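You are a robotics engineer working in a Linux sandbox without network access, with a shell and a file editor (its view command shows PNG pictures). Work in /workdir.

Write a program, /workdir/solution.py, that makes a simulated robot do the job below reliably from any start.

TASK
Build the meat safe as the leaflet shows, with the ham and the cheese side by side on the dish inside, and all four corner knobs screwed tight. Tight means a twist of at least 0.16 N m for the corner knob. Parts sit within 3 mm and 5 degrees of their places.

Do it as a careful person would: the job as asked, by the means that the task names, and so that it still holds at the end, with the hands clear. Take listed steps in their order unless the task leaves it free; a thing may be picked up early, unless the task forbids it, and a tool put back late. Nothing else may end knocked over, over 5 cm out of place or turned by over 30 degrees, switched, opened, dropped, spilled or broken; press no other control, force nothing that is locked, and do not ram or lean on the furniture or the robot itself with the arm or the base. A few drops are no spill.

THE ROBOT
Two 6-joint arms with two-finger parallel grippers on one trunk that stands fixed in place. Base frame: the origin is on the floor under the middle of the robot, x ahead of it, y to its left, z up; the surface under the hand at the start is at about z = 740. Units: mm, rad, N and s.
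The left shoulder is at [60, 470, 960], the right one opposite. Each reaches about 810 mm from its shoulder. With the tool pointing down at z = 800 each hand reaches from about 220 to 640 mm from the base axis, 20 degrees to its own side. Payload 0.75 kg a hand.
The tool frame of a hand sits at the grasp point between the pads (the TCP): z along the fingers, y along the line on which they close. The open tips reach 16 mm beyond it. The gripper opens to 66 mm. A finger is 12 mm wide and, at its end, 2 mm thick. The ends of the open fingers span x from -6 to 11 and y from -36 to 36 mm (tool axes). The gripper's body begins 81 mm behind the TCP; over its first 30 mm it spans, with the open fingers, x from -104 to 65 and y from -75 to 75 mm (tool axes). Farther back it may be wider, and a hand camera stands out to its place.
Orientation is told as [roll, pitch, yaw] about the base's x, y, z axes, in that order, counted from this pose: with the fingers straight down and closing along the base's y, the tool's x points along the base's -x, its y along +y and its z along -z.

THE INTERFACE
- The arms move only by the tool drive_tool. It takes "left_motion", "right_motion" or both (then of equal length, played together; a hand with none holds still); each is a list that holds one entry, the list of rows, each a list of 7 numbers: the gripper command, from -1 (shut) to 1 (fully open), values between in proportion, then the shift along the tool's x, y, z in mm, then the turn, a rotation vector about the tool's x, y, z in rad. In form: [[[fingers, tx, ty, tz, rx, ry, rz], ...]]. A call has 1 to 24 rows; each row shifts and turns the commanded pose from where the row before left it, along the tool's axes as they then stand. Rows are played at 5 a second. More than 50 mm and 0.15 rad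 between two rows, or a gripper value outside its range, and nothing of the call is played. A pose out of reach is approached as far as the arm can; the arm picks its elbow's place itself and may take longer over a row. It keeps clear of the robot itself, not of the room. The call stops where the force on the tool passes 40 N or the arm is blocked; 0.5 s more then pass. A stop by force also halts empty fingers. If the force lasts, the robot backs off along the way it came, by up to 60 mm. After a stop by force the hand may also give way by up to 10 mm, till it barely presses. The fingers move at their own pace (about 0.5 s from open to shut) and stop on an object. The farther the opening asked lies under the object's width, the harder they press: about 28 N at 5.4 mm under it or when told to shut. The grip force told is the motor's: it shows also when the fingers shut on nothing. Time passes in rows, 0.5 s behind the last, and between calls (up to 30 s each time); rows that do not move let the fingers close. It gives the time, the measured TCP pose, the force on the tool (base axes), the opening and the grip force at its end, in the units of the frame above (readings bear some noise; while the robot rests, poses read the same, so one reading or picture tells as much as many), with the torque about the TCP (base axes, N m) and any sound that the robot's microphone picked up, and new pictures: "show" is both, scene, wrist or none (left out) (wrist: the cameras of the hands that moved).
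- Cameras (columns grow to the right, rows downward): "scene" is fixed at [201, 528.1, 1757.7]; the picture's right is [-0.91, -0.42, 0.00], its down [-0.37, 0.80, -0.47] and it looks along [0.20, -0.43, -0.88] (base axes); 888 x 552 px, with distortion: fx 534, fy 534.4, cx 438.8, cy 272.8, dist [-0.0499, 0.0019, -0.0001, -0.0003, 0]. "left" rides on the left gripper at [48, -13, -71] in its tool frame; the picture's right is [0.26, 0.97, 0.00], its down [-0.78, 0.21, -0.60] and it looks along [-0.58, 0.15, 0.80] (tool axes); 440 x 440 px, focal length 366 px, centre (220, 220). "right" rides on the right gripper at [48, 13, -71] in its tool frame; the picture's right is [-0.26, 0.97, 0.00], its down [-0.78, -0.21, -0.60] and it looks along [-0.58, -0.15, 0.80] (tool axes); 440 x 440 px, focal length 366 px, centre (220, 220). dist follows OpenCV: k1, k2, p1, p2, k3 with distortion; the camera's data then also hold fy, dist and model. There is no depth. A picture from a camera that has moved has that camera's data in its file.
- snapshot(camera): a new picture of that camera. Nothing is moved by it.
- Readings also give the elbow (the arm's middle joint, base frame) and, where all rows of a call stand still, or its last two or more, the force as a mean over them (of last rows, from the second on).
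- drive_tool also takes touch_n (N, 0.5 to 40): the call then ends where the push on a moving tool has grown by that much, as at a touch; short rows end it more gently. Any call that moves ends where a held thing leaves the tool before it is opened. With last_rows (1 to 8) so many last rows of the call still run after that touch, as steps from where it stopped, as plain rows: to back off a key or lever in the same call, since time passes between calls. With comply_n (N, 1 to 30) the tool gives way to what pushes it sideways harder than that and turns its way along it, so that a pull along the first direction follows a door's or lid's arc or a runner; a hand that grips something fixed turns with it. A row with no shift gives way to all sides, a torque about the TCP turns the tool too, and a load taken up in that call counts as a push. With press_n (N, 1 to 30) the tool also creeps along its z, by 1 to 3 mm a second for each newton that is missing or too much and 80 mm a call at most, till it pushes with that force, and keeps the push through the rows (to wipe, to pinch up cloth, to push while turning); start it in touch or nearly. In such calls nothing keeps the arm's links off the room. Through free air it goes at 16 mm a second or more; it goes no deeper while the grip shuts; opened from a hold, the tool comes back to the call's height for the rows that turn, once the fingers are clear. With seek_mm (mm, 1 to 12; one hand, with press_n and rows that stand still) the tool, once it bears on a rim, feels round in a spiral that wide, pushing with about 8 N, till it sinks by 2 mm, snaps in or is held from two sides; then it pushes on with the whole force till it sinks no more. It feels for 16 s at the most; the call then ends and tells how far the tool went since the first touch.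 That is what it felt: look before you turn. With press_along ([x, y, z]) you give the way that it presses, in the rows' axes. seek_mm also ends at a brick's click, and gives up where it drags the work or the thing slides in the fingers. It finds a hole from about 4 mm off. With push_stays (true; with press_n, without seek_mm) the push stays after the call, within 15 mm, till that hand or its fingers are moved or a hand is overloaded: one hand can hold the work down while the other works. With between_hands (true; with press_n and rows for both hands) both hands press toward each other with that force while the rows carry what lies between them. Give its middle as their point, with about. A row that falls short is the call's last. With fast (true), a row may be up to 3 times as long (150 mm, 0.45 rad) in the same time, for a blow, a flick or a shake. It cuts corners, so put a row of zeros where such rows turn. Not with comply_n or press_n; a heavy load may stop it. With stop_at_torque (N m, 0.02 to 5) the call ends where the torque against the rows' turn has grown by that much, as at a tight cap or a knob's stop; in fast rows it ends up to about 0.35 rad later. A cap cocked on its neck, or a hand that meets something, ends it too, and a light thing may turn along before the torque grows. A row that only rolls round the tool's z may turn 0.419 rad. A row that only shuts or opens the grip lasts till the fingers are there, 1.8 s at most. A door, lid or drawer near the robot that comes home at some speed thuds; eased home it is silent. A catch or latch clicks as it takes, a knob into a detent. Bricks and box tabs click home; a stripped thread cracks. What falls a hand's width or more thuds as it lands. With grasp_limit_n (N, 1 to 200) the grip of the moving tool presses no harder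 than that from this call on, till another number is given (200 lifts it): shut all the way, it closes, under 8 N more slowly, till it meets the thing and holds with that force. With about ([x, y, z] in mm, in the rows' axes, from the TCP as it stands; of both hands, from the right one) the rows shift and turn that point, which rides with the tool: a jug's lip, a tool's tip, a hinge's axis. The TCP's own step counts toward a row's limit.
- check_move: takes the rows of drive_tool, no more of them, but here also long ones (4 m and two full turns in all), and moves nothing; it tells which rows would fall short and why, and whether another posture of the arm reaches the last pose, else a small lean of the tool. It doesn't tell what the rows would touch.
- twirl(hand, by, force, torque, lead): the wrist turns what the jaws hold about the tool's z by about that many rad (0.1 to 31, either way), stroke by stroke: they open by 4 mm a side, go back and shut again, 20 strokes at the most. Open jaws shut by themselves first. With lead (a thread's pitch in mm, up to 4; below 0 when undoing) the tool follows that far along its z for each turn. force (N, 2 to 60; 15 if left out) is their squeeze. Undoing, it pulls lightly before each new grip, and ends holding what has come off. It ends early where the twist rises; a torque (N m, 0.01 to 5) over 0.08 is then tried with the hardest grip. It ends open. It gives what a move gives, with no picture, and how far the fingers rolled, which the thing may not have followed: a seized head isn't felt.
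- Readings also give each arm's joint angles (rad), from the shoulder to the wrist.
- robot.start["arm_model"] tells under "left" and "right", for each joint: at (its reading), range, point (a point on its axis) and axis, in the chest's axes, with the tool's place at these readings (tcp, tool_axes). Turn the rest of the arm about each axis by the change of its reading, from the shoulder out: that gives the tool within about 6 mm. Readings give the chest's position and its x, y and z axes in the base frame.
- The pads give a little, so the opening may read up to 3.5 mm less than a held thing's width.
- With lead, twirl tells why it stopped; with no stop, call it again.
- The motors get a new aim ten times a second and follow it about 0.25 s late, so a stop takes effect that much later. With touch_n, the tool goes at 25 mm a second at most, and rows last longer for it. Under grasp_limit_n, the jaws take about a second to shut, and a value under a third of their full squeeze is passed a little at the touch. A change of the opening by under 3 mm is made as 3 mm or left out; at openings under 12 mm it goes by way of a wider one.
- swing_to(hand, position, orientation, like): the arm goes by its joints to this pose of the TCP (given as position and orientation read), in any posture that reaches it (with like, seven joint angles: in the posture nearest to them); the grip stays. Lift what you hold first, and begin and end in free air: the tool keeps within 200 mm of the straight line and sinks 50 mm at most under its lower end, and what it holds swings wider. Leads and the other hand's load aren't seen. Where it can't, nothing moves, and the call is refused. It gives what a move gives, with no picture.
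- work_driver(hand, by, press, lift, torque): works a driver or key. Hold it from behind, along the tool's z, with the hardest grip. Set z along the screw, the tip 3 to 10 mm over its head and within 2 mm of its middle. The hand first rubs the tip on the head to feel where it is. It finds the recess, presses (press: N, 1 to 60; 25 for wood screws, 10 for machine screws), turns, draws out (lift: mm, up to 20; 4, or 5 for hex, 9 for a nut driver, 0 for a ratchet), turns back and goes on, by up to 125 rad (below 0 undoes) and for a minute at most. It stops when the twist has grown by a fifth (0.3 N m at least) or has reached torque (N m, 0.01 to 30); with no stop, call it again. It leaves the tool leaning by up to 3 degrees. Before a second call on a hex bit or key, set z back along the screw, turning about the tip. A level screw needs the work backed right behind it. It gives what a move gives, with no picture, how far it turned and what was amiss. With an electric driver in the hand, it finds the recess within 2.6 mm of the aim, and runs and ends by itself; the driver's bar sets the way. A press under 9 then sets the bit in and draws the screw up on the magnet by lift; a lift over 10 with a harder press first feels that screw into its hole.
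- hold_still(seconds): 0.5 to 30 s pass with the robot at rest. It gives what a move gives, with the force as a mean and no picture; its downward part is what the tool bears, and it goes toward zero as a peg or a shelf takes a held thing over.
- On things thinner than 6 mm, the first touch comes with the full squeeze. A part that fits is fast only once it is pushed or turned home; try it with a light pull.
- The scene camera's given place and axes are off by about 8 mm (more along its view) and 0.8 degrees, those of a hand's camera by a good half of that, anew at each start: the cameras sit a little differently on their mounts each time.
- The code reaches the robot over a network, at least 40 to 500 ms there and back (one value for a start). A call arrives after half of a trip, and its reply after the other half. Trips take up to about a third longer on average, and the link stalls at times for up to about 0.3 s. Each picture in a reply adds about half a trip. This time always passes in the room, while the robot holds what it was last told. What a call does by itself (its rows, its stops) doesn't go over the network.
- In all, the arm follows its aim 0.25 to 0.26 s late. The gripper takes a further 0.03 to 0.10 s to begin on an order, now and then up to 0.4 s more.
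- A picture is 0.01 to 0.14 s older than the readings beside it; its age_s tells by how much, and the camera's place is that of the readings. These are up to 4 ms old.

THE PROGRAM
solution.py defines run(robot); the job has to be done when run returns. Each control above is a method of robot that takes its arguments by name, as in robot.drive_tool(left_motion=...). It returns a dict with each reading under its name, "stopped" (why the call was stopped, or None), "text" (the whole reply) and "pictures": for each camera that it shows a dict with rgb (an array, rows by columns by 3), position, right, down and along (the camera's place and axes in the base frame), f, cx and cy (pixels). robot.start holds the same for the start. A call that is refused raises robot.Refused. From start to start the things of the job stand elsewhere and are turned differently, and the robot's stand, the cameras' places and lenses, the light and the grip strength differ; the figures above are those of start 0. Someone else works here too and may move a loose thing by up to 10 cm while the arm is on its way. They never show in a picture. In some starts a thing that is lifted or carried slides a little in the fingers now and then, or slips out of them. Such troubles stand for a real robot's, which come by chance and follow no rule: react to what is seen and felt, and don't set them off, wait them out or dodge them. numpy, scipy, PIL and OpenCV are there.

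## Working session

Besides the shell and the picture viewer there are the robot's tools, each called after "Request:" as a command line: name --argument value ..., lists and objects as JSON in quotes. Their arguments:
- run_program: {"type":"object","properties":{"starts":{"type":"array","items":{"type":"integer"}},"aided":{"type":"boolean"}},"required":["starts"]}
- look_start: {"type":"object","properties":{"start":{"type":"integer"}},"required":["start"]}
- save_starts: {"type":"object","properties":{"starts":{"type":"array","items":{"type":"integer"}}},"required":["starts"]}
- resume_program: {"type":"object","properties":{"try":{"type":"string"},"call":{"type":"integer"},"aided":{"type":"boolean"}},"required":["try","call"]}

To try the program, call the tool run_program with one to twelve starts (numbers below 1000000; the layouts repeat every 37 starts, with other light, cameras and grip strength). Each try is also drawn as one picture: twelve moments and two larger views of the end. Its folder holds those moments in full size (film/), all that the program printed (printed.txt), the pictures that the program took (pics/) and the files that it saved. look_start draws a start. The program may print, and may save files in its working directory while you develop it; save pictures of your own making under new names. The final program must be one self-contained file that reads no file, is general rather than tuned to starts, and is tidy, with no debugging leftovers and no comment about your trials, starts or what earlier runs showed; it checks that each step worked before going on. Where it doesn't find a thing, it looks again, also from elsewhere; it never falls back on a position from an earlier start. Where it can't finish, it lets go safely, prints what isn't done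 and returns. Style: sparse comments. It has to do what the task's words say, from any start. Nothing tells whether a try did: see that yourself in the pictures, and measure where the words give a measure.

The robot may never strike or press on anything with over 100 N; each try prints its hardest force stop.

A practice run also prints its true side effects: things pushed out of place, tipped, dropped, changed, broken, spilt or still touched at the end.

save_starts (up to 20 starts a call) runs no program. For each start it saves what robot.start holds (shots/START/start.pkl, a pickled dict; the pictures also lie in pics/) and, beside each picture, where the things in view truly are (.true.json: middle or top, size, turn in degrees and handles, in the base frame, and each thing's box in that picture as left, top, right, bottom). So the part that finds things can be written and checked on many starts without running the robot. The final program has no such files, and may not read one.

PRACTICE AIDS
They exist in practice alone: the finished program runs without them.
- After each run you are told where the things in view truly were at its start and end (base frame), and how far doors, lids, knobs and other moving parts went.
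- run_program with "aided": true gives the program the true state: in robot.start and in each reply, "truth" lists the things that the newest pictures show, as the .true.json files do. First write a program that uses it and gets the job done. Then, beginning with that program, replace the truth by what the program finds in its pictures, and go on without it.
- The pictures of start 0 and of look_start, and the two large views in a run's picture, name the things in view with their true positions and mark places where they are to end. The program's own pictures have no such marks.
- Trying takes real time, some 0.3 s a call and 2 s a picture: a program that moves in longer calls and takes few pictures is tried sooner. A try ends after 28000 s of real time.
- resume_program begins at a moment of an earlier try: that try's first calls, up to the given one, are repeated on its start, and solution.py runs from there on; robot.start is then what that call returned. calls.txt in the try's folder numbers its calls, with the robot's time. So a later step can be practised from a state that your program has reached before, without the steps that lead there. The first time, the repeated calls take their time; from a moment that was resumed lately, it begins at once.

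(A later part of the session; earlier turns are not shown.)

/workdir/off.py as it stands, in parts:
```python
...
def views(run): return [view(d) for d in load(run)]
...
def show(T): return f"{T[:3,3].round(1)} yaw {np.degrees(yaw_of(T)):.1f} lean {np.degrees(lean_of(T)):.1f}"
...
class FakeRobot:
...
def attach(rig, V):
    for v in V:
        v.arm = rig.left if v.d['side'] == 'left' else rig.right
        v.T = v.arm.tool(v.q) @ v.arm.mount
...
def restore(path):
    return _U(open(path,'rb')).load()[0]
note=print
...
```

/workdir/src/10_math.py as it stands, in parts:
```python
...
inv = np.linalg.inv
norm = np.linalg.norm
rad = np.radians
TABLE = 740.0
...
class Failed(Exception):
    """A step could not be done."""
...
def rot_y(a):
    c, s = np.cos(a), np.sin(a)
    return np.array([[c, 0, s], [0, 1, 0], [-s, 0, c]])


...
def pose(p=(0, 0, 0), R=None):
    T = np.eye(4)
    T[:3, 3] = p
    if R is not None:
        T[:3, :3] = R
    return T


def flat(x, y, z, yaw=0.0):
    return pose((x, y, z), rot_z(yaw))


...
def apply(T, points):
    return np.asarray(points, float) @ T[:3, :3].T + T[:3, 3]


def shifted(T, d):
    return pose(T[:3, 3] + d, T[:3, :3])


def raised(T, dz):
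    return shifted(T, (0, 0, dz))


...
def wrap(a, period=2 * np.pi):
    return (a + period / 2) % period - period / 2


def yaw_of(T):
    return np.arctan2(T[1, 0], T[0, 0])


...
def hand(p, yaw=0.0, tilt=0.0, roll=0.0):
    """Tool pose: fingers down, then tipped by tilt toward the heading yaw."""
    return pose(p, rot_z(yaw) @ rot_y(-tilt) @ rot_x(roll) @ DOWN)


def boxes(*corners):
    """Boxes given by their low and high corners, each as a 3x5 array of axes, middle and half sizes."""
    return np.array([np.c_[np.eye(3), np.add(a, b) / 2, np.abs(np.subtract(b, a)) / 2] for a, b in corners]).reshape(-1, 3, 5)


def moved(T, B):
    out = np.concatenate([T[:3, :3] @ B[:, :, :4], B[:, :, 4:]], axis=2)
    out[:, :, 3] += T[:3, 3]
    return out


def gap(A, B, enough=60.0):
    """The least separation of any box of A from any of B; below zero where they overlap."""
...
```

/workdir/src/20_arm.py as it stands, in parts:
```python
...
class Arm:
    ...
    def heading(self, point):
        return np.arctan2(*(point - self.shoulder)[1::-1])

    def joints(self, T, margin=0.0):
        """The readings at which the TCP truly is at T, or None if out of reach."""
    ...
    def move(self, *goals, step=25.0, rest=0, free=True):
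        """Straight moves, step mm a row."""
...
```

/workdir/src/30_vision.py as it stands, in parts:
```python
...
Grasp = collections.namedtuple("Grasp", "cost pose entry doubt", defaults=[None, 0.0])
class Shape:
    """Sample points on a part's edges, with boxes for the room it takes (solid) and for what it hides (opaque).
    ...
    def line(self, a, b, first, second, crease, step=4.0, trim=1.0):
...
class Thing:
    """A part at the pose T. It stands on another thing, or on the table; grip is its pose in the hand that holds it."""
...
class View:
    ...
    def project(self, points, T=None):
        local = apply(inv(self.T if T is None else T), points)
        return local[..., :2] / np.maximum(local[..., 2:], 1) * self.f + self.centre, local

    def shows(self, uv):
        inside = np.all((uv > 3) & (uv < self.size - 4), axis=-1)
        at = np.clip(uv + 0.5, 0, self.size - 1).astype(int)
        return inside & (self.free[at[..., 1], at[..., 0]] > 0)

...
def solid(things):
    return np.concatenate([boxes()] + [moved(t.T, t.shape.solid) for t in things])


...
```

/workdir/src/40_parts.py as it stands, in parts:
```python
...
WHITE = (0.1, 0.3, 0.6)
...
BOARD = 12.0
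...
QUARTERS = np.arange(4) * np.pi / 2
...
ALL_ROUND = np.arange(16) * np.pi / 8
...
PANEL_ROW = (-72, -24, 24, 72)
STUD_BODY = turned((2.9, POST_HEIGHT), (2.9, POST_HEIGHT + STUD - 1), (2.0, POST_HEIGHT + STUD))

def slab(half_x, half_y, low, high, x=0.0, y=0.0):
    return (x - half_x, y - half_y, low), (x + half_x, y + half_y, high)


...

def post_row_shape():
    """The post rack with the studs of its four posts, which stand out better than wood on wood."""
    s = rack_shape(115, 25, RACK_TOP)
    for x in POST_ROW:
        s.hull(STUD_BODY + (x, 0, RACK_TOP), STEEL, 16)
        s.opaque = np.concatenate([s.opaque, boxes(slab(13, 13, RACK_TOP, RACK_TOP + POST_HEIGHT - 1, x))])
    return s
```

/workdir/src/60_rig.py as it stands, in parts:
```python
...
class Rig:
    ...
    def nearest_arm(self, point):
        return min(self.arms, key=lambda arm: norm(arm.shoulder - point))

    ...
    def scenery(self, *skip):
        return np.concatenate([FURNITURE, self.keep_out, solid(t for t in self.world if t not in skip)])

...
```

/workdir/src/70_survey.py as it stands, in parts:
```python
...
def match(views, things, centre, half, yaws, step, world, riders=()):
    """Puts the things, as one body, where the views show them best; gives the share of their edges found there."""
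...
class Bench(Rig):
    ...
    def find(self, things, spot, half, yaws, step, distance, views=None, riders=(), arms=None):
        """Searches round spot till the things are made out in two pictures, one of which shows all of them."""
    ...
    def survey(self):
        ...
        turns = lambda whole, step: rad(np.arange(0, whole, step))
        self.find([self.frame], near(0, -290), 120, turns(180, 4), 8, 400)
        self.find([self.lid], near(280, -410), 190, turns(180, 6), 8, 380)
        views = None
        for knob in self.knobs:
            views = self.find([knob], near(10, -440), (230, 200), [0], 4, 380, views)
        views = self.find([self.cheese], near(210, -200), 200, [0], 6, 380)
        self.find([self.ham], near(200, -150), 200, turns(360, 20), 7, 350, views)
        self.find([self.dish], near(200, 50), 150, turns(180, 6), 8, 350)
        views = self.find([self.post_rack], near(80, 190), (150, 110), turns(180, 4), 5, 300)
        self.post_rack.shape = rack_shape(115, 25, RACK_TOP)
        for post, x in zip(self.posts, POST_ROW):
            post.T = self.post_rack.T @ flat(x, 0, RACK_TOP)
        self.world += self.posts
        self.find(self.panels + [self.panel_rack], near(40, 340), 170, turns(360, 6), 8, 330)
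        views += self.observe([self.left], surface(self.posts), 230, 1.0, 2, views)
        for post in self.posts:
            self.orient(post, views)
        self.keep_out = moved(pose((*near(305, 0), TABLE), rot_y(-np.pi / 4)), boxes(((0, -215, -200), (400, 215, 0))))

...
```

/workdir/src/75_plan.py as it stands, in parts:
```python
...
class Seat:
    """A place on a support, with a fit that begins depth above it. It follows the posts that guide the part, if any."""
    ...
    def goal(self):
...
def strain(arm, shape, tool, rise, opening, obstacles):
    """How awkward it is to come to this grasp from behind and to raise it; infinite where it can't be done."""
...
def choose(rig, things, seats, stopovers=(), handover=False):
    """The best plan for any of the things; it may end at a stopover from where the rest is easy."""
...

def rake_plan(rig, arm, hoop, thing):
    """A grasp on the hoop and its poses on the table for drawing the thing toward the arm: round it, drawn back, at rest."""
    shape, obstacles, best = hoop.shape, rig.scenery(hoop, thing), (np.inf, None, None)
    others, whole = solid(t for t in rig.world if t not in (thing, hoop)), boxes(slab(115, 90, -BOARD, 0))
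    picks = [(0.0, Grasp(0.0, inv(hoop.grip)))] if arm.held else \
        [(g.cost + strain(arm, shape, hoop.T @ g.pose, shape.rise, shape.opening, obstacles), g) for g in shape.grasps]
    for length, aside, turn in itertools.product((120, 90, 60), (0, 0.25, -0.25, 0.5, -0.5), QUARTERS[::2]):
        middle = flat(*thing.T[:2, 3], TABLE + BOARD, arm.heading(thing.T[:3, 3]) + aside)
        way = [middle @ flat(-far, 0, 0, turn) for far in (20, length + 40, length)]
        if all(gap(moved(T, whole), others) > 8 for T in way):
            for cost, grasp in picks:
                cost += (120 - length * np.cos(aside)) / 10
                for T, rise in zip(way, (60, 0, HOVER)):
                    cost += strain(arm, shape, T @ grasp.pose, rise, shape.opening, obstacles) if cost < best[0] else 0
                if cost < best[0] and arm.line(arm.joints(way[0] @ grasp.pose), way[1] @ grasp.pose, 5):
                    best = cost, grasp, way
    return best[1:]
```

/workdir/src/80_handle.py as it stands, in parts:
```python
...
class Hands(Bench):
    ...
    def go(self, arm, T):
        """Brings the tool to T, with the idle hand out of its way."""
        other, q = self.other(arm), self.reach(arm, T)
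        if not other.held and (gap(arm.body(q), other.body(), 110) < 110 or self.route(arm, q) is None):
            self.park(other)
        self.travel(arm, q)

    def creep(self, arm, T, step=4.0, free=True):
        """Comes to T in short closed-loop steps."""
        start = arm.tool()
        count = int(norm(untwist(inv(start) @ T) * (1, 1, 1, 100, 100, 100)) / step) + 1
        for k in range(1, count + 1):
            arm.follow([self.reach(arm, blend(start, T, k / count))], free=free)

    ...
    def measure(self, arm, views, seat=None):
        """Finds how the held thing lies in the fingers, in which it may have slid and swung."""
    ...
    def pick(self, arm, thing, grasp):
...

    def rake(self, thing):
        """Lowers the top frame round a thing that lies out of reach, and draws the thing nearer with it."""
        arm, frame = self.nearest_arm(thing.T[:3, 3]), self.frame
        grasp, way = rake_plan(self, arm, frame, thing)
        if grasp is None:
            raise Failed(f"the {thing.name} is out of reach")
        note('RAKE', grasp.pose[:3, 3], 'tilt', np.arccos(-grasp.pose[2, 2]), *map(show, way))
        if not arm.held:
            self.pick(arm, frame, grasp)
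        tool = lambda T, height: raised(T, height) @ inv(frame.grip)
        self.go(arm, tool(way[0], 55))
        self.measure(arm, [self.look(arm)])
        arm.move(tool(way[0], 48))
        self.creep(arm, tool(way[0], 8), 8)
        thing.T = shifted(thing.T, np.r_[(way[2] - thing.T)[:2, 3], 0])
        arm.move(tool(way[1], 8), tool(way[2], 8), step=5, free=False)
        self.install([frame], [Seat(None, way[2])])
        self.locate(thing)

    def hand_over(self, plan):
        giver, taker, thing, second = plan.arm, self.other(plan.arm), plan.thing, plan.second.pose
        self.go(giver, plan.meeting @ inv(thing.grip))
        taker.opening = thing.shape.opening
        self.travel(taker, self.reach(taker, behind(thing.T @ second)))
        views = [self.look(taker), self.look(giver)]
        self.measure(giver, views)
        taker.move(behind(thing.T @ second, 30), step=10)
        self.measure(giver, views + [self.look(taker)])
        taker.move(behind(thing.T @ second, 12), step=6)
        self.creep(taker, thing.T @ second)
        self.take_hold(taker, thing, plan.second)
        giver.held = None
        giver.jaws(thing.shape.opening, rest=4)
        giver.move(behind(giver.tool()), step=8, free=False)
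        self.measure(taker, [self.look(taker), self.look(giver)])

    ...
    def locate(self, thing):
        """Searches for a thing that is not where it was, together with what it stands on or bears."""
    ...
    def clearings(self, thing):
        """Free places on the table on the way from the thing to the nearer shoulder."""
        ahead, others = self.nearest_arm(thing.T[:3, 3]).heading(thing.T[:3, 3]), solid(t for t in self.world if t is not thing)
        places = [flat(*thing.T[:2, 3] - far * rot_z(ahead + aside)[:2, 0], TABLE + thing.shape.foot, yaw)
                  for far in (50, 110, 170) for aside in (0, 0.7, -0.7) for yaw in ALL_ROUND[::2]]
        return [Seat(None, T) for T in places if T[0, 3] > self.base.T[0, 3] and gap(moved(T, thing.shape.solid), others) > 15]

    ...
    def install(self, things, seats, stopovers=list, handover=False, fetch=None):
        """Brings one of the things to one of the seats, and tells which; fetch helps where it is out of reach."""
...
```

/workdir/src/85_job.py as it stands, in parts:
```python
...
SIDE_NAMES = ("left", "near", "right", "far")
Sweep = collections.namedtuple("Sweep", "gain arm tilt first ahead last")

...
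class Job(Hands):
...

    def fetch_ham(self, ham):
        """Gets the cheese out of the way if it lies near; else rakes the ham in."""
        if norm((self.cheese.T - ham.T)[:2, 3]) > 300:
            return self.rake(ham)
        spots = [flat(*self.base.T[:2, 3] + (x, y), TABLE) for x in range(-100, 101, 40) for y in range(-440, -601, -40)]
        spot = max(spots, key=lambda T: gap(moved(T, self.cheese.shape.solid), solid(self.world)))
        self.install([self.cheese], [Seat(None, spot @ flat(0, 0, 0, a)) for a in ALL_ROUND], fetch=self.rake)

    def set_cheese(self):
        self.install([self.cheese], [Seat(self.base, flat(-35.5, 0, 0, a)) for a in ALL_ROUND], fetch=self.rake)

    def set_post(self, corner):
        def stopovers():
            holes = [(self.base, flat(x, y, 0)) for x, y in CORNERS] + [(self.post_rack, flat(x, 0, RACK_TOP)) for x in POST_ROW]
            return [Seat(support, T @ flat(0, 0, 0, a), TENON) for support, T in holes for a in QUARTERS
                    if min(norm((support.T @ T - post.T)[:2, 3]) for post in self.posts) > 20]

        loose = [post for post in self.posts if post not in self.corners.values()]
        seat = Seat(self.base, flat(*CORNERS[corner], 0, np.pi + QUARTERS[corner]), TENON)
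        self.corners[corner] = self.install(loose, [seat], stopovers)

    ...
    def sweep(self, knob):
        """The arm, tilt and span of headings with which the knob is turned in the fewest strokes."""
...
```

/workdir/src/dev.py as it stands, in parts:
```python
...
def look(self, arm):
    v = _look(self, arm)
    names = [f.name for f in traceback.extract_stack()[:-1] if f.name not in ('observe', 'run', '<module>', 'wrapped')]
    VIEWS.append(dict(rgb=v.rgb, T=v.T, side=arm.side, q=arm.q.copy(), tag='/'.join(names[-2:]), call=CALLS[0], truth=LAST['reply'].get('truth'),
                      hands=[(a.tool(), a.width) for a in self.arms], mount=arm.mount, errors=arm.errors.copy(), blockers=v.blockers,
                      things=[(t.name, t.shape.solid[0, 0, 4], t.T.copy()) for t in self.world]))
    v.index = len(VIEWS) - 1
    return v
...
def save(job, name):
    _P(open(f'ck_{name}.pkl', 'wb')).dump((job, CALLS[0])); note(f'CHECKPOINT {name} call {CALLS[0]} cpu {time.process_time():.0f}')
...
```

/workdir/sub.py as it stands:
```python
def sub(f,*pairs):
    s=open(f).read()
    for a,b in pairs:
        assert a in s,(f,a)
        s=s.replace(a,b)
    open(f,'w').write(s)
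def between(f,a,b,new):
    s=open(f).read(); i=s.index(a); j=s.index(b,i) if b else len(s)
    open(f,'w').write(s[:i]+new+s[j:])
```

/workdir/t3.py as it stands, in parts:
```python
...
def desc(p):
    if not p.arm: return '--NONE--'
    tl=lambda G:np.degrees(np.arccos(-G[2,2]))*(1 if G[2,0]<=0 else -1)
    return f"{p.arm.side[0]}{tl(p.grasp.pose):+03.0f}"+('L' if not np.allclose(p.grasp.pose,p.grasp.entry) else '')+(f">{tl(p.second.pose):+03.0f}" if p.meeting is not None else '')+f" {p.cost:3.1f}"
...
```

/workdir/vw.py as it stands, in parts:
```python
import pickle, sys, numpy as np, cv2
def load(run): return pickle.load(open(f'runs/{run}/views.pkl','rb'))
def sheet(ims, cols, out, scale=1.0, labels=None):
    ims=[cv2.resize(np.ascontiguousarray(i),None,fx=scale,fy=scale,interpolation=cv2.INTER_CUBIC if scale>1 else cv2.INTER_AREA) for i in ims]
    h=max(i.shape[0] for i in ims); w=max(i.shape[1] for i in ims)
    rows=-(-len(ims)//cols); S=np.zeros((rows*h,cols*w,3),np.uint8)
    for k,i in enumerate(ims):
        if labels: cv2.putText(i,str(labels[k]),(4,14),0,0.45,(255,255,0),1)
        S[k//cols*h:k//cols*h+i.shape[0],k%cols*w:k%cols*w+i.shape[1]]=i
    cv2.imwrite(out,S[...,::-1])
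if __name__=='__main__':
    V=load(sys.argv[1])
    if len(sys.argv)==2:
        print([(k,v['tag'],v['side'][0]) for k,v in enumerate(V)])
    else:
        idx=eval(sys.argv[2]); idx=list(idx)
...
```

View /workdir/v/s.png

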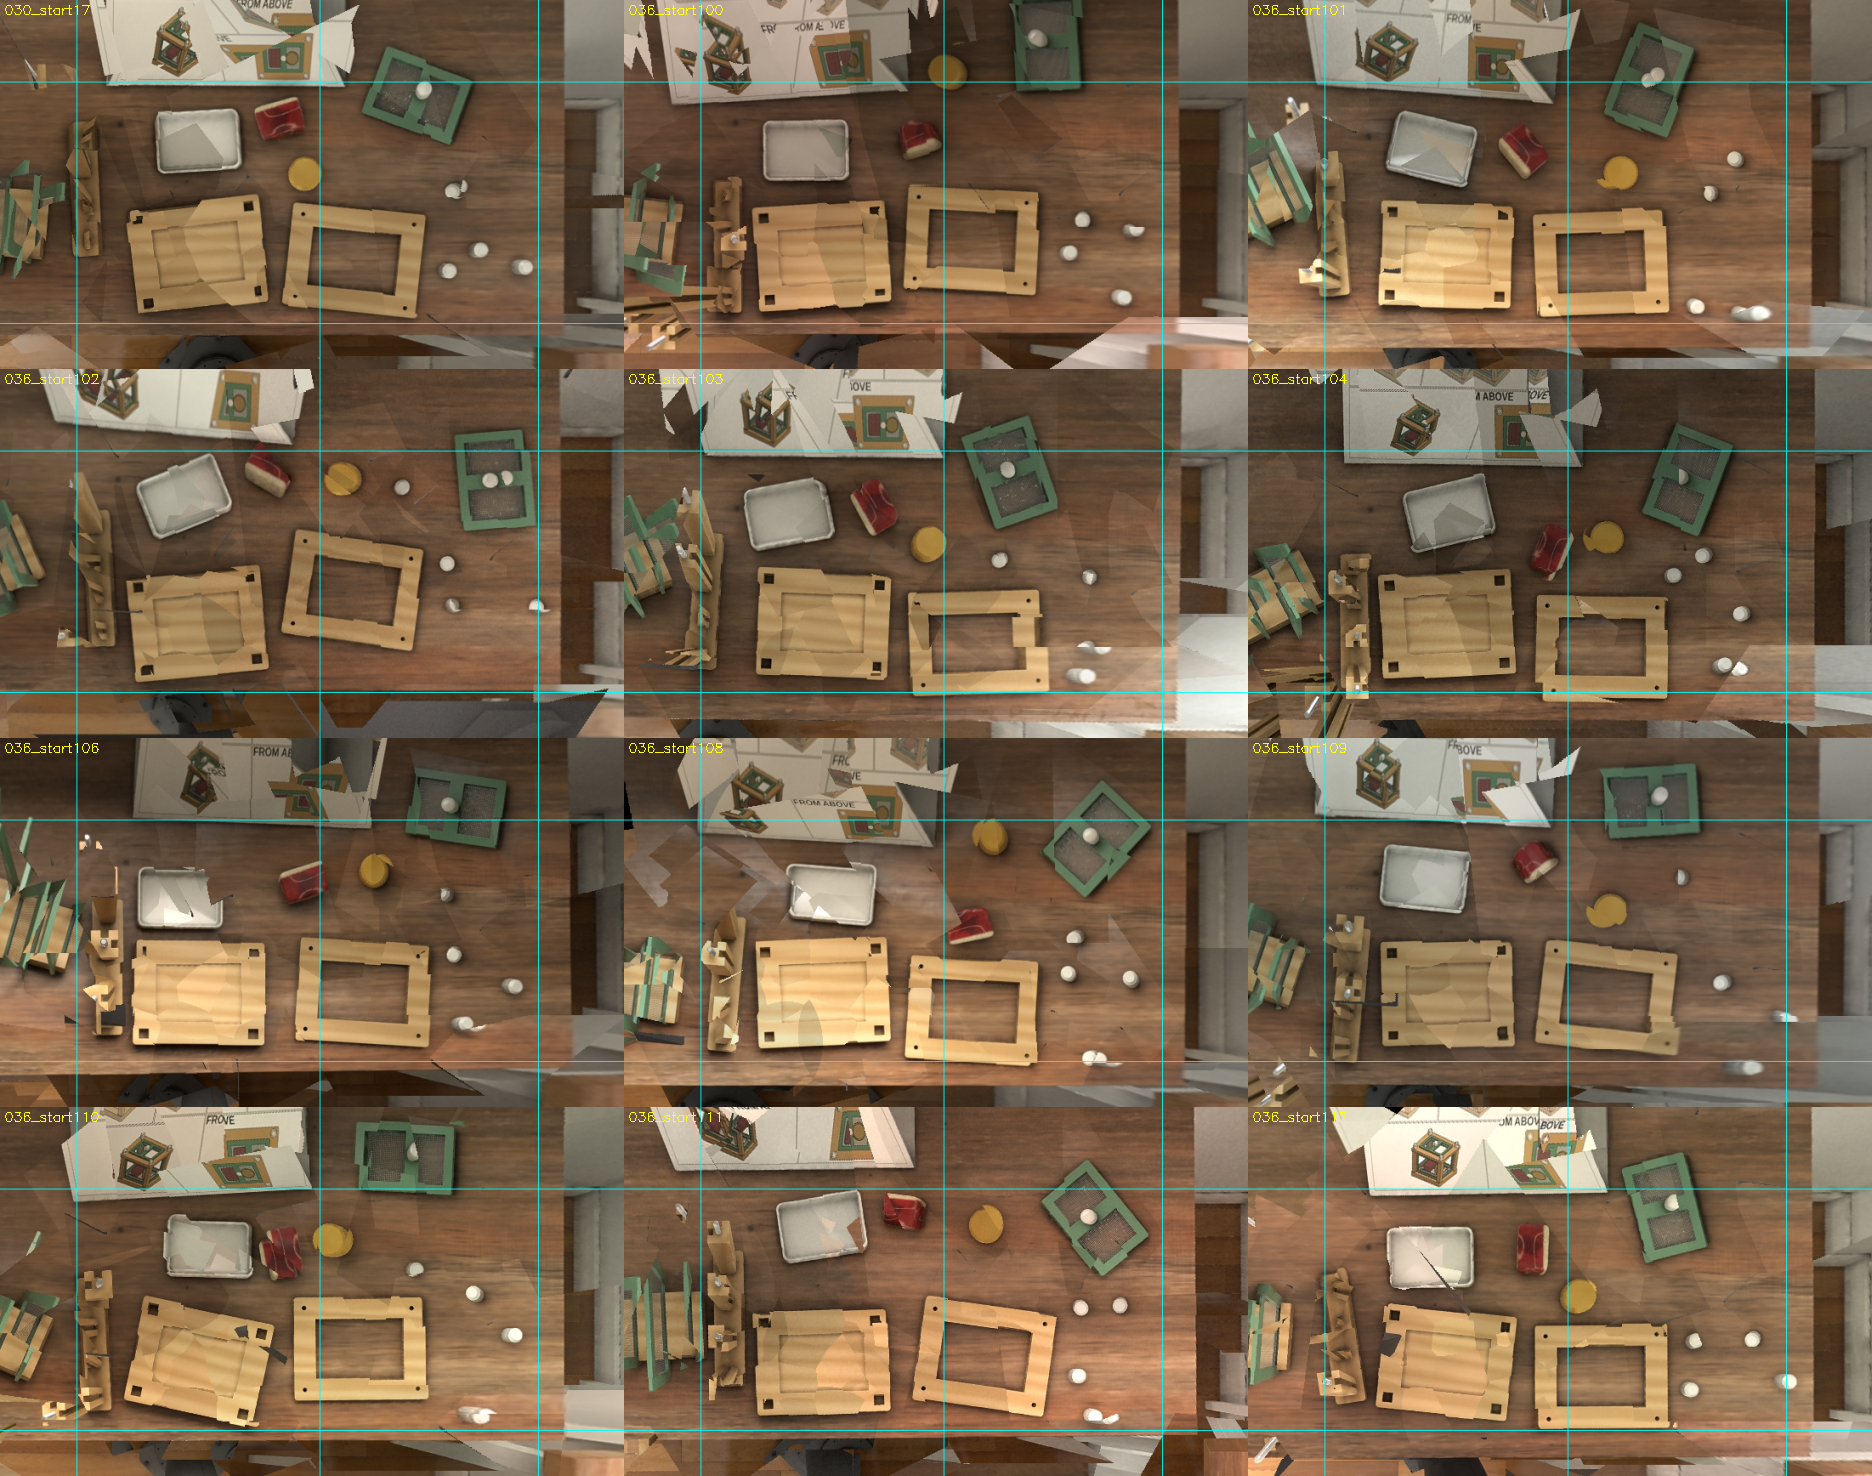

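```bash
cd /workdir && cat > e13.py <<'E'
from off import *
run = '030_start17'
V = views(run); j = restore(f'runs/{run}/ck_survey.pkl'); attach(j, V[:60])
bx, by = j.base.T[:2, 3]; print(bx, by, show(j.ham.T))
P = np.array([(bx + 298, by - 258, 740), (bx + 298, by + 162, 740)])
ks = [k for k, v in enumerate(V[:60]) if (v.shows(v.project(P)[0]) & (v.project(P)[1][:, 2] > 0)).any()]
print([(k, V[k].d['tag'], V[k].T[:3, 3].round()) for k in ks])
sheet([V[k].rgb for k in ks[:12]], 4, 'v/s.png', 1, ks[:12])
print(FakeRobot(0).start['arm_model']['right']['range'])
E
python3 e13.py
```

```text
436.23898578583896 108.53664006416642 [668.2 -36.  740. ] yaw 16.2 lean 0.0
[(0, 'survey/find_base', array([ 333.,  120., 1173.])), (3, 'survey/calibrate', array([ 399.,  357., 1068.])), (6, 'survey/calibrate', array([ 286.,  164., 1086.])), (15, 'survey/calibrate', array([ 309.,  -62., 1077.])), (26, 'survey/find', array([ 628., -479., 1084.])), (27, 'survey/find', array([ 638., -288., 1101.])), (28, 'survey/find', array([ 528.,  -51., 1140.])), (29, 'survey/find', array([ 492.,  265., 1057.])), (30, 'survey/find', array([ 457.,   -2., 1018.])), (32, 'survey/find', array([ 440.,  400., 1035.])), (33, 'survey/find', array([ 443.,  162., 1149.])), (34, 'survey/find', array([ 511.,  513., 1203.])), (43, 'install/put', array([ 402., -139.,  842.])), (53, 'install/put', array([279., -36., 919.])), (55, 'install/put', array([278., -35., 921.])), (58, 'install/put', array([279., -34., 922.]))]
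[[-3.05433, 3.05433], [-1.81514, 1.22173], [0.0, 0.0], [0.03491, 3.10669], [-3.05433, 3.05433], [-1.8326, 2.19911], [-3.05433, 3.05433]]
```

View /workdir/v/s.png

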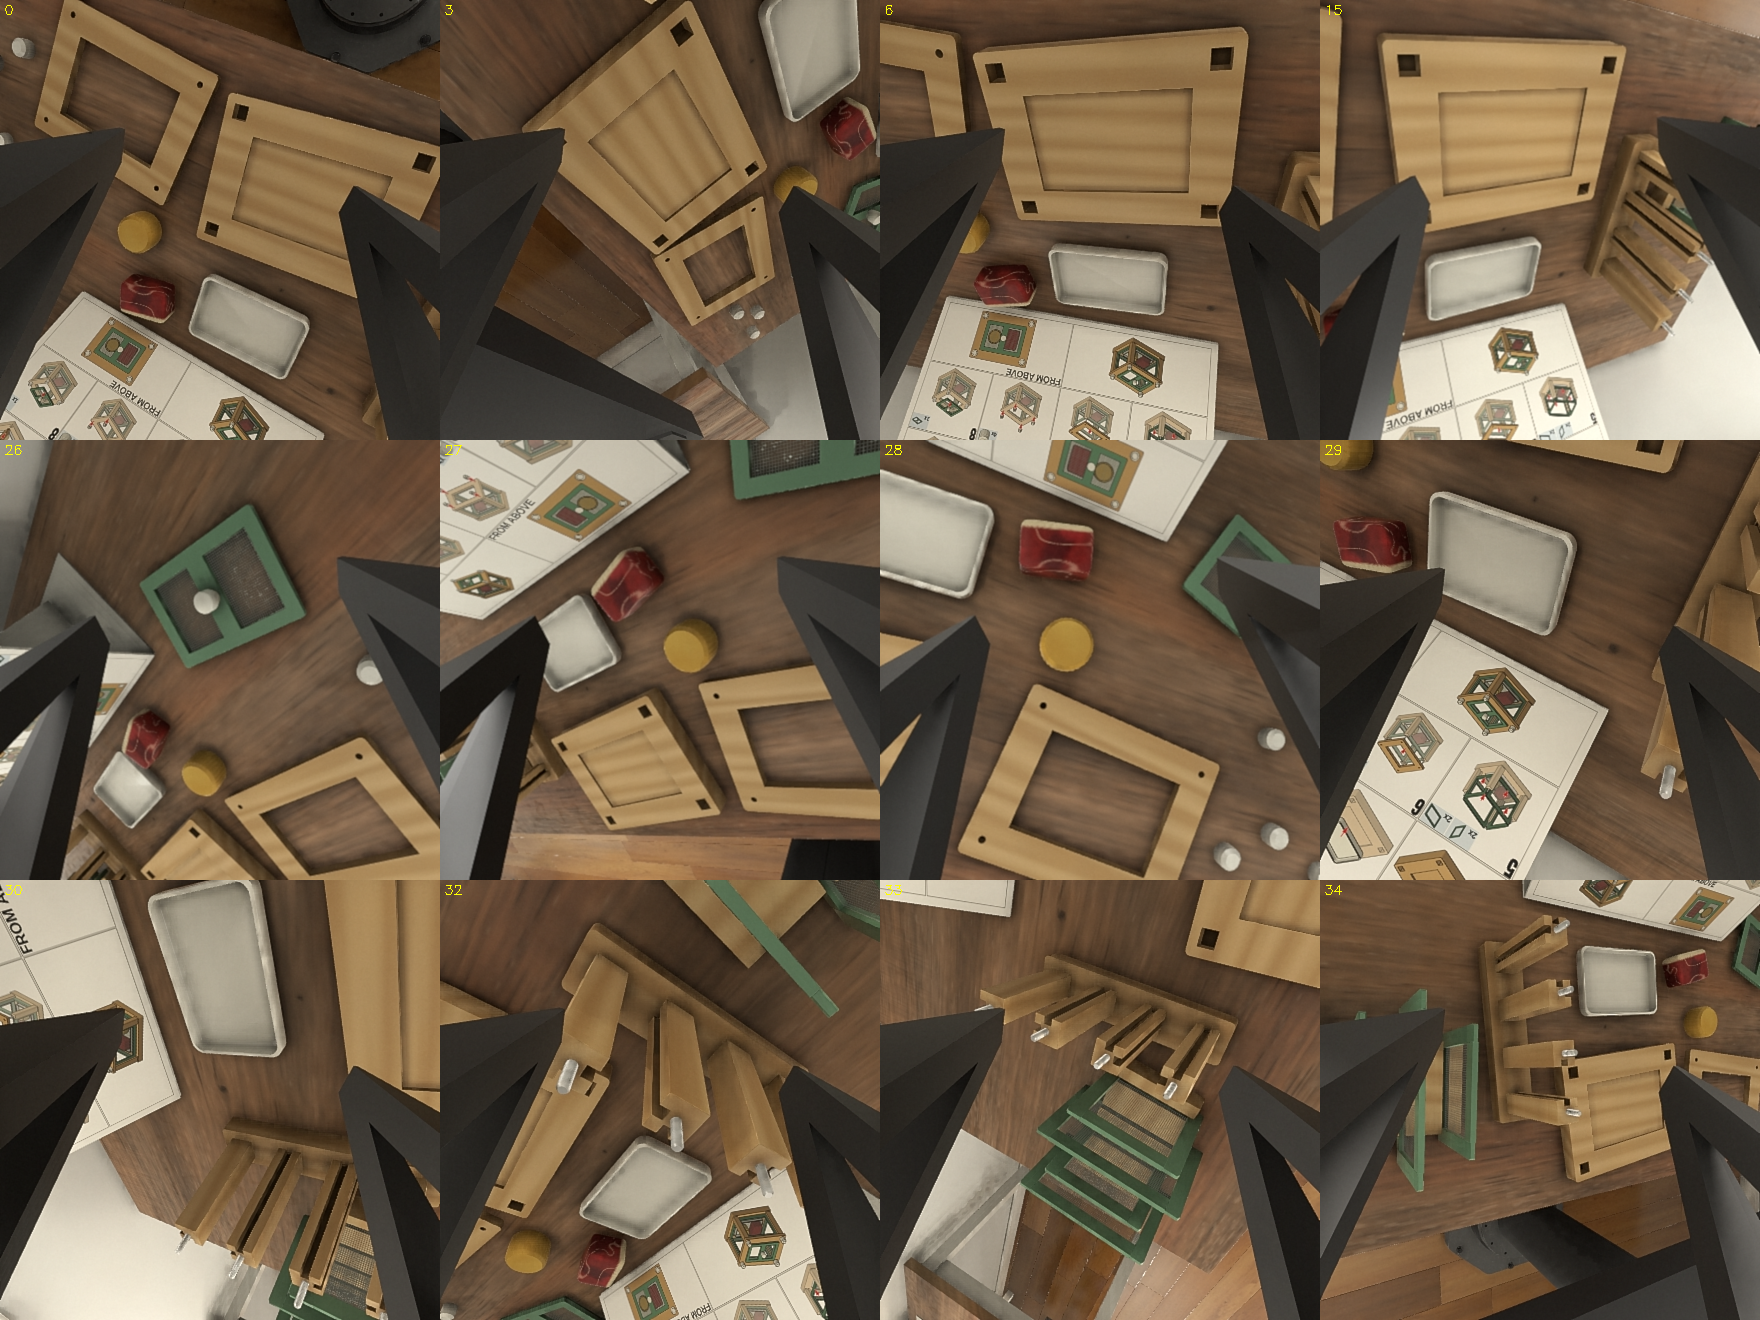

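```bash
cd /workdir && cat >> e13.py <<'E'
R = tri([(V[0], (83, 292)), (V[6], (66, 297)), (V[28], (288, 101)), (V[27], (248, 28))])
L = tri([(V[6], (337, 342)), (V[15], (243, 304)), (V[29], (287, 269)), (V[30], (181, 218)), (V[33], (130, 36))])
print(R, L, norm(R - L))
ax = (L - R) / norm(L - R)
for v, uv, C in ((V[29], (193, 440), L), (V[30], (0, 297), L), (V[6], (25, 410), R), (V[15], (290, 440), L), (V[28], (345, 0), R)):
    d = v.T[:3, :3] @ np.r_[(np.array(uv) - v.centre) / v.f, 1]; p = v.T[:3, 3] + d * ((C - v.T[:3, 3]) @ ax) / (d @ ax) - C
    print(p, np.degrees(np.arctan2(p[2], norm(p[:2]))))
E
python3 e13.py | tail -6
```

```text
[ 735.01 -151.72  744.22] [732.66 268.35 745.65] 420.0823368212226
[-328.12   -3.04  351.87] 46.9989389615747
[129.2    0.09 186.3 ] 55.25758890753229
[ 75.03  -0.07 145.7 ] 62.75208837922313
[103.03  -0.04 181.63] 60.435741394438125
[62.35  0.02 96.6 ] 57.16013601479426
```

```bash
cd /workdir && python3 - <<'E'
from sub import *
between('src/75_plan.py', '\n\ndef rake_plan', None, '''

def sweeps(rig, arm, board, thing):
    """Ways to sweep the thing toward the arm with the far end of a long edge of the board: gain, the board's poses, the thing's last."""
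    others = np.concatenate([rig.keep_out, solid(t for t in rig.world if t not in (thing, board))])
    distance = lambda T: norm((T[:3, 3] - arm.shoulder)[:2])
    for turn, side, bend, pitch in itertools.product(ALL_ROUND if thing.shape.round else QUARTERS, (1, -1), (0, 0.02, 0.04, 0.06), (0.05, 0.2)):
        facing, step = flat(0, 0, 0, turn), flat(0, -10 * side, 0, -bend * side)
        if -0.3 < side * wrap(arm.heading(thing.T[:3, 3]) - yaw_of(thing.T) - turn) < 0.8:
            half = thing.shape.solid[0, int(turn % np.pi < 1), 4]
            hold = pose((17, side * half, 12), rot_y(pitch)) @ flat(-115, side * 90, BOARD)
            path = [thing.T @ facing @ inv(step)]
            while len(path) < 17 and distance(path[-1]) > 640 and gap(moved(path[-1] @ hold, board.shape.solid), others, 7) > 6 \\
                    and (len(path) < 4 or gap(moved(path[-1] @ inv(facing), thing.shape.solid), rig.scenery(thing)[2:], 9) > 8):
                path.append(path[-1] @ step)
            for count in range(len(path) - 1, 4, -3):
                for spin in QUARTERS[::2]:
                    yield (distance(thing.T) - distance(path[count - 1]), [T @ hold @ flat(0, 0, 0, spin) for T in path[:count]],
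                           path[count - 1] @ inv(facing))


def sweep_plan(rig, arm, board, thing):
    """The best such sweep: the grasp on the board, its poses and the thing's last; None if there is none."""
    shape, obstacles, best = board.shape, rig.scenery(board), (np.inf, None)
    picks = [(0.0, Grasp(0.0, inv(board.grip)))] if arm.held else \\
        [(2 * g.cost + strain(arm, shape, board.T @ g.pose, shape.rise, shape.opening, obstacles), g) for g in shape.grasps]
    for gain, way, end in sorted(sweeps(rig, arm, board, thing), key=lambda sweep: -sweep[0]):
        for cost, grasp in picks:
            cost -= gain / 5
            for T in (way[0], way[len(way) // 2], way[-1]):
                cost += strain(arm, shape, T @ grasp.pose, 50, shape.width, rig.scenery(board, thing)) if cost < best[0] else 0
            if cost < best[0] and gain > 10 and arm.line(arm.joints(way[0] @ grasp.pose), way[-1] @ grasp.pose, 10):
                best = cost, (grasp, way, end)
    return best[1]
''')
between('src/80_handle.py', '    def rake(', '    def hand_over(', '''    def sweep_in(self, thing):
        """Sweeps a thing that lies out of reach nearer with an edge of the top frame."""
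        arm, frame = self.nearest_arm(thing.T[:3, 3]), self.frame
        plan = sweep_plan(self, arm, frame, thing)
        if plan is None:
            raise Failed(f"the {thing.name} is out of reach")
        grasp, way, end = plan
        note('SWEEP IN', grasp.pose[:3, 3], 'tilt', np.arccos(-grasp.pose[2, 2]), show(way[0]), show(way[-1]), show(end))
        if not arm.held:
            self.pick(arm, frame, grasp)
        tool = lambda T: T @ inv(frame.grip)
        self.go(arm, tool(raised(way[0], 45)))
        self.measure(arm, [self.look(arm)])
        self.creep(arm, tool(way[0]), 8)
        thing.T = end
        arm.move(*map(tool, [*way[1:], way[-2], raised(way[-2], 45)]), step=6, free=False)
        self.install([frame], [frame.origin])
        self.locate(thing)

''')
between('src/85_job.py', '    def fetch_ham(', '    def set_post(', '''    def fetch_ham(self, ham):
        """Gets a cheese that lies near out of the way, into the top frame's opening; else sweeps the ham in."""
        if norm((self.cheese.T - ham.T)[:2, 3]) < 250 and norm((self.cheese.T - self.frame.T)[:2, 3]) > 30:
            self.install([self.cheese], [Seat(None, self.frame.T @ flat(0, 0, -BOARD, a)) for a in ALL_ROUND], fetch=self.sweep_in)
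        else:
            self.sweep_in(ham)

    def set_cheese(self):
        self.install([self.cheese], [Seat(self.base, flat(-35.5, 0, 0, a)) for a in ALL_ROUND], fetch=self.sweep_in)

''')
sub('src/85_job.py', ("Sweep = collections.namedtuple(\"Sweep\"", "Arc = collections.namedtuple(\"Arc\""), ("Sweep(", "Arc("), ("sweep", "arc"), ("arc_in", "sweep_in"), ("else arcs the ham", "else sweeps the ham"))
sub('src/40_parts.py', ("def post_row_shape", '''def leaflet_shape():
    """The foot of the leaflet on its stand. Origin: on the table under the middle of its lower edge, x away from the robot."""
    s = Shape(WHITE, boxes(slab(3, 210, 0, 8, 3)))
    up, front = LEAFLET[:3, 0], LEAFLET[:3, 2]
    s.line(*apply(LEAFLET, [(0, -210, 0), (0, 210, 0)]), front, -up, -1, step=8)
    for side in (-1, 1):
        s.line(*apply(LEAFLET, [(0, 210 * side, 0), (70, 210 * side, 0)]), front, (0, side, 0), -1)
    return s


def post_row_shape'''), ("STUD_BODY = turned", "LEAFLET = pose((0, 0, 5), rot_y(-np.pi / 3))\nSTUD_BODY = turned"))
sub('src/70_survey.py', ("""        self.find([self.dish], near(200, 50), 150, turns(180, 6), 8, 350)
""", """        views = views[-2:] + self.find([self.dish], near(200, 50), 150, turns(180, 6), 8, 350)
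        leaflet = Thing("leaflet", leaflet_shape(), flat(*near(250, 0), TABLE))
        with suppress(Failed):
            self.find([leaflet], near(300, 0), 80, rad(np.arange(-10, 11, 2)), 6, 450, views)
            self.world.remove(leaflet)
"""), ("moved(pose((*near(305, 0), TABLE), rot_y(-np.pi / 4)), boxes(((0, -215, -200), (400, 215, 0))))", "moved(leaflet.T @ LEAFLET, boxes(((0, -212, -150), (310, 212, 0))))"))
E
grep -n "arc\b\|Arc\|arc\." src/85_job.py | head -50
cat > e14.py <<'E'
from off import *
out = []
for run in sys.argv[1:]:
    V = views(run); j = restore(f'runs/{run}/ck_survey.pkl'); attach(j, V[:60])
    V = [v for v in V[:60] if v.d['tag'] == 'survey/find']
    names = [[t[0] for t in v.d['things']] for v in V]
    a = [v for v, n in zip(V, names) if 'ham' not in n][-2:] + [v for v, n in zip(V, names) if 'ham' in n and 'post rack' not in n][:2]
    t = Thing('leaflet', leaflet_shape(), flat(*j.base.T[:2, 3] + (250, 0), TABLE))
    share = match(a, [t], j.base.T[:2, 3] + (300, 0), 80, rad(np.arange(-10, 11, 2)), 6, j.world)
    print(run, len(a), round(share, 2), t.shown, t.T[:2, 3] - j.base.T[:2, 3], show(t.T))
    np.save(f'runs/{run}/leaflet.npy', t.T)
E
python3 e14.py 030_start17 036_start10{0,1,2,3,4,6,8,9} 036_start11{0,1,2}
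```

```text
7:Arc = collections.namedtuple("Arc", "gain arm tilt first ahead last")
58:    def arc(self, knob):
70:                options.append(Arc(gain, arm, tilt, ends[0][-1], ahead, ends[1][-1]))
73:        return max(options, key=lambda arc: arc.gain)
75:    def orbit(self, arc, foot, heading, free=True):
77:        arm = arc.arm
78:        start = arc.ahead + wrap(yaw_of(arm.tool() @ flat(0, 0, 0, np.pi / 2)) - np.pi / 2 - arc.ahead)
79:        if arc.tilt:
81:            arm.follow([self.reach(arm, on_knob(foot, h, arc.tilt)) for h in headings], free=free)
85:    def stroke(self, arc, knob, twists, turn):
86:        """Grips the knob and turns it by what turn() says, as far as the arc goes; notes the twists felt."""
87:        arm, heading = arc.arm, arc.first
88:        grasp = lambda: on_knob(knob.T[:3, 3], heading, arc.tilt)
89:        self.orbit(arc, knob.T[:3, 3], heading)
99:        if not arc.tilt:
102:        while turn() and heading - turn() > arc.last - 0.01 and norm((arm.tool() - grasp())[:2, 3] - miss[:2]) < 3.5:
104:            self.orbit(arc, foot, heading, free=False)
107:        knob.T = raised(knob.T, -min(PITCH * (arc.first - heading) / 2 / np.pi, self.knob_gap(knob)))
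110:    def screw_down(self, arc, knob):
117:        count = int(np.ceil(spin / (arc.first - arc.last)))
119:            self.stroke(arc, knob, twists, lambda: spin / count * (len(twists) <= k))
124:                self.stroke(arc, knob, twists, gently)
133:            arc = self.arc(knob)
134:            arm, twist, start = arc.arm, 0.0, on_knob(knob.T[:3, 3], arc.ahead, arc.tilt)
135:            note('SWEEP', arm.side, round(arc.tilt, 2), round(arc.first - arc.last, 1), 'call', CALLS[0])
141:                arm.move(behind(on_knob(knob.T[:3, 3], arc.ahead, arc.tilt), 3), step=6)
142:                twist = self.screw_down(arc, knob)
143:                self.orbit(arc, knob.T[:3, 3], arc.ahead)
030_start17 4 1.0 193 [296.36 -48.85] [732.6  59.7 740. ] yaw -0.2 lean 0.0
036_start100 4 1.0 228 [275.78  55.05] [656.9 145.3 740. ] yaw 3.7 lean 0.0
036_start101 4 1.0 178 [282.92  18.64] [684.1  76.2 740. ] yaw -4.3 lean 0.0
036_start102 4 1.0 187 [334.48  40.72] [692.4  91.6 740. ] yaw -5.0 lean 0.0
036_start103 4 1.0 227 [292.96  -4.89] [ 760.2 -121.4  740. ] yaw -0.3 lean 0.0
036_start104 4 1.0 193 [278.93 -29.59] [642.6 -66.6 740. ] yaw -0.7 lean 0.0
036_start106 4 1.0 196 [297.69 -92.58] [728.  -67.4 740. ] yaw -2.3 lean 0.0
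036_start108 4 1.0 184 [268.86  11.7 ] [719.8 -88.1 740. ] yaw -3.3 lean 0.0
036_start109 4 0.99 205 [301.64  21.6 ] [709.5  31.6 740. ] yaw -2.6 lean 0.0
036_start110 4 1.0 188 [292.66   9.91] [671.9  19.4 740. ] yaw 3.4 lean 0.0
036_start111 4 0.98 198 [337.76  52.37] [719.5 124.8 740. ] yaw 0.4 lean 0.0
036_start112 4 1.0 208 [294.77 -75.85] [655.5 -18.9 740. ] yaw 1.1 lean 0.0
```

```bash
cd /workdir && python3 - <<'E'
from sub import *
sub('src/70_survey.py', ("""        leaflet = Thing("leaflet", leaflet_shape(), flat(*near(250, 0), TABLE))
        with suppress(Failed):
            self.find([leaflet], near(300, 0), 80, rad(np.arange(-10, 11, 2)), 6, 450, views)
            self.world.remove(leaflet)
""", """        leaflet = Thing("leaflet", leaflet_shape(), flat(0, 0, TABLE))
        self.find([leaflet], near(300, 0), (90, 150), rad(np.arange(-12, 13, 2)), 6, 450, views)
        self.world.remove(leaflet)
"""))
E
cat > e8.py <<'E'
from off import *
from t3 import desc
import time
def load_job(run):
    j = restore(f'runs/{run}/ck_set_dish.pkl')
    for name in ('dish', 'ham', 'cheese', 'frame', 'lid'): getattr(j, name).shape = globals()[name + '_shape']()
    j.keep_out = moved(np.load(f'runs/{run}/leaflet.npy') @ LEAFLET, boxes(((0, -212, -150), (310, 212, 0))))
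    for arm in j.arms:
        side = np.sign(arm.shoulder[1]); arm.q=arm.joints(hand((290, 430 * side, 1090), -0.2 * side))
    return j
def go(j, thing, seats, stops):
    print(thing.name, show(thing.T), round(norm((thing.T[:3, 3] - j.right.shoulder)[:2])), 'gap', round(gap(solid([thing]), j.scenery(thing)[2:])), flush=True)
    for _ in range(3):
        p = choose(j, [thing], seats, stops)
        if not p.arm: p = choose(j, [thing], seats, j.clearings(thing))
        if p.arm: print('   plan', desc(p)); return
        t0 = time.time(); plan = sweep_plan(j, j.nearest_arm(thing.T[:3, 3]), j.frame, thing)
        if plan is None: print('   no sweep', len(list(sweeps(j, j.right, j.frame, thing)))); return
        g, way, thing.T = plan
        print('   sweep', g.pose[:3, 3], 'tilt %.2f' % np.arccos(-g.pose[2, 2]), len(way), show(way[0]), '->', show(thing.T), round(norm((thing.T[:3, 3] - j.right.shoulder)[:2])), round(time.time() - t0), flush=True)
for run, name, d in eval(sys.argv[1]):
    j = load_job(run); t = getattr(j, name); t.T = shifted(t.T, (*d[:2], 0)) @ flat(0, 0, 0, rad(d[2]))
    spots = lambda x, *turns: [Seat(j.base, flat(x, 0, 0, a + turn)) for a in QUARTERS[::2] for turn in turns]
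    if name == 'ham':
        j.cheese.T = j.frame.T @ flat(0, 0, -12); go(j, t, spots(35, 0), spots(-35, 0) + spots(-15, 0, 0.5, -0.5, 1, -1, np.pi / 2))
    else:
        j.ham.T = spots(35, 0)[0].goal(); go(j, t, [Seat(j.base, flat(-35.5, 0, 0, a)) for a in ALL_ROUND], [])
E
A=030_start17; (python3 e8.py "[('036_start100','cheese',(50,-20,0)),('036_start111','cheese',(80,0,0)),('036_start111','ham',(30,20,0)),('036_start109','ham',(30,60,0))]" > /tmp/h.txt 2>&1 &) ; time python3 e8.py "[('$A','ham',d) for d in ((0,0,0),(10,20,0),(0,20,30),(10,20,-30),(0,30,70))]"; sleep 5; cat /tmp/h.txt
```

```text
ham [668.2 -36.  740. ] yaw 16.2 lean 0.0 747 gap 30
   no sweep 0
ham [678.2 -16.  740. ] yaw 16.2 lean 0.0 767 gap 20
   no sweep 0
ham [668.2 -16.  740. ] yaw 46.2 lean 0.0 759 gap 20
   no sweep 0
ham [678.2 -16.  740. ] yaw -13.8 lean 0.0 767 gap 21
   no sweep 0
ham [668.2  -6.  740. ] yaw 86.2 lean 0.0 765 gap 26
   no sweep 18
cheese [ 751.5 -160.6  740. ] yaw 9.2 lean 0.0 758 gap 59
   no sweep 0
cheese [ 700.3 -217.6  740. ] yaw -14.1 lean 0.0 688 gap 60
   plan r+34 1.2
ham [675.6 -52.4 740. ] yaw -4.1 lean 0.0 744 gap 17
   sweep [-96.3 -31.3   7. ] tilt 0.90 16 [592.3  90.9 786.6] yaw -4.1 lean 11.5 -> [ 665.6 -192.   740. ] yaw -4.1 lean 0.0 666 1
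   plan r+22L 6.3
ham [667.3 -86.  740.1] yaw -142.1 lean 0.0 719 gap -6
   no sweep 0
real	0m53.449s
user	0m52.839s
sys	0m0.051s
```

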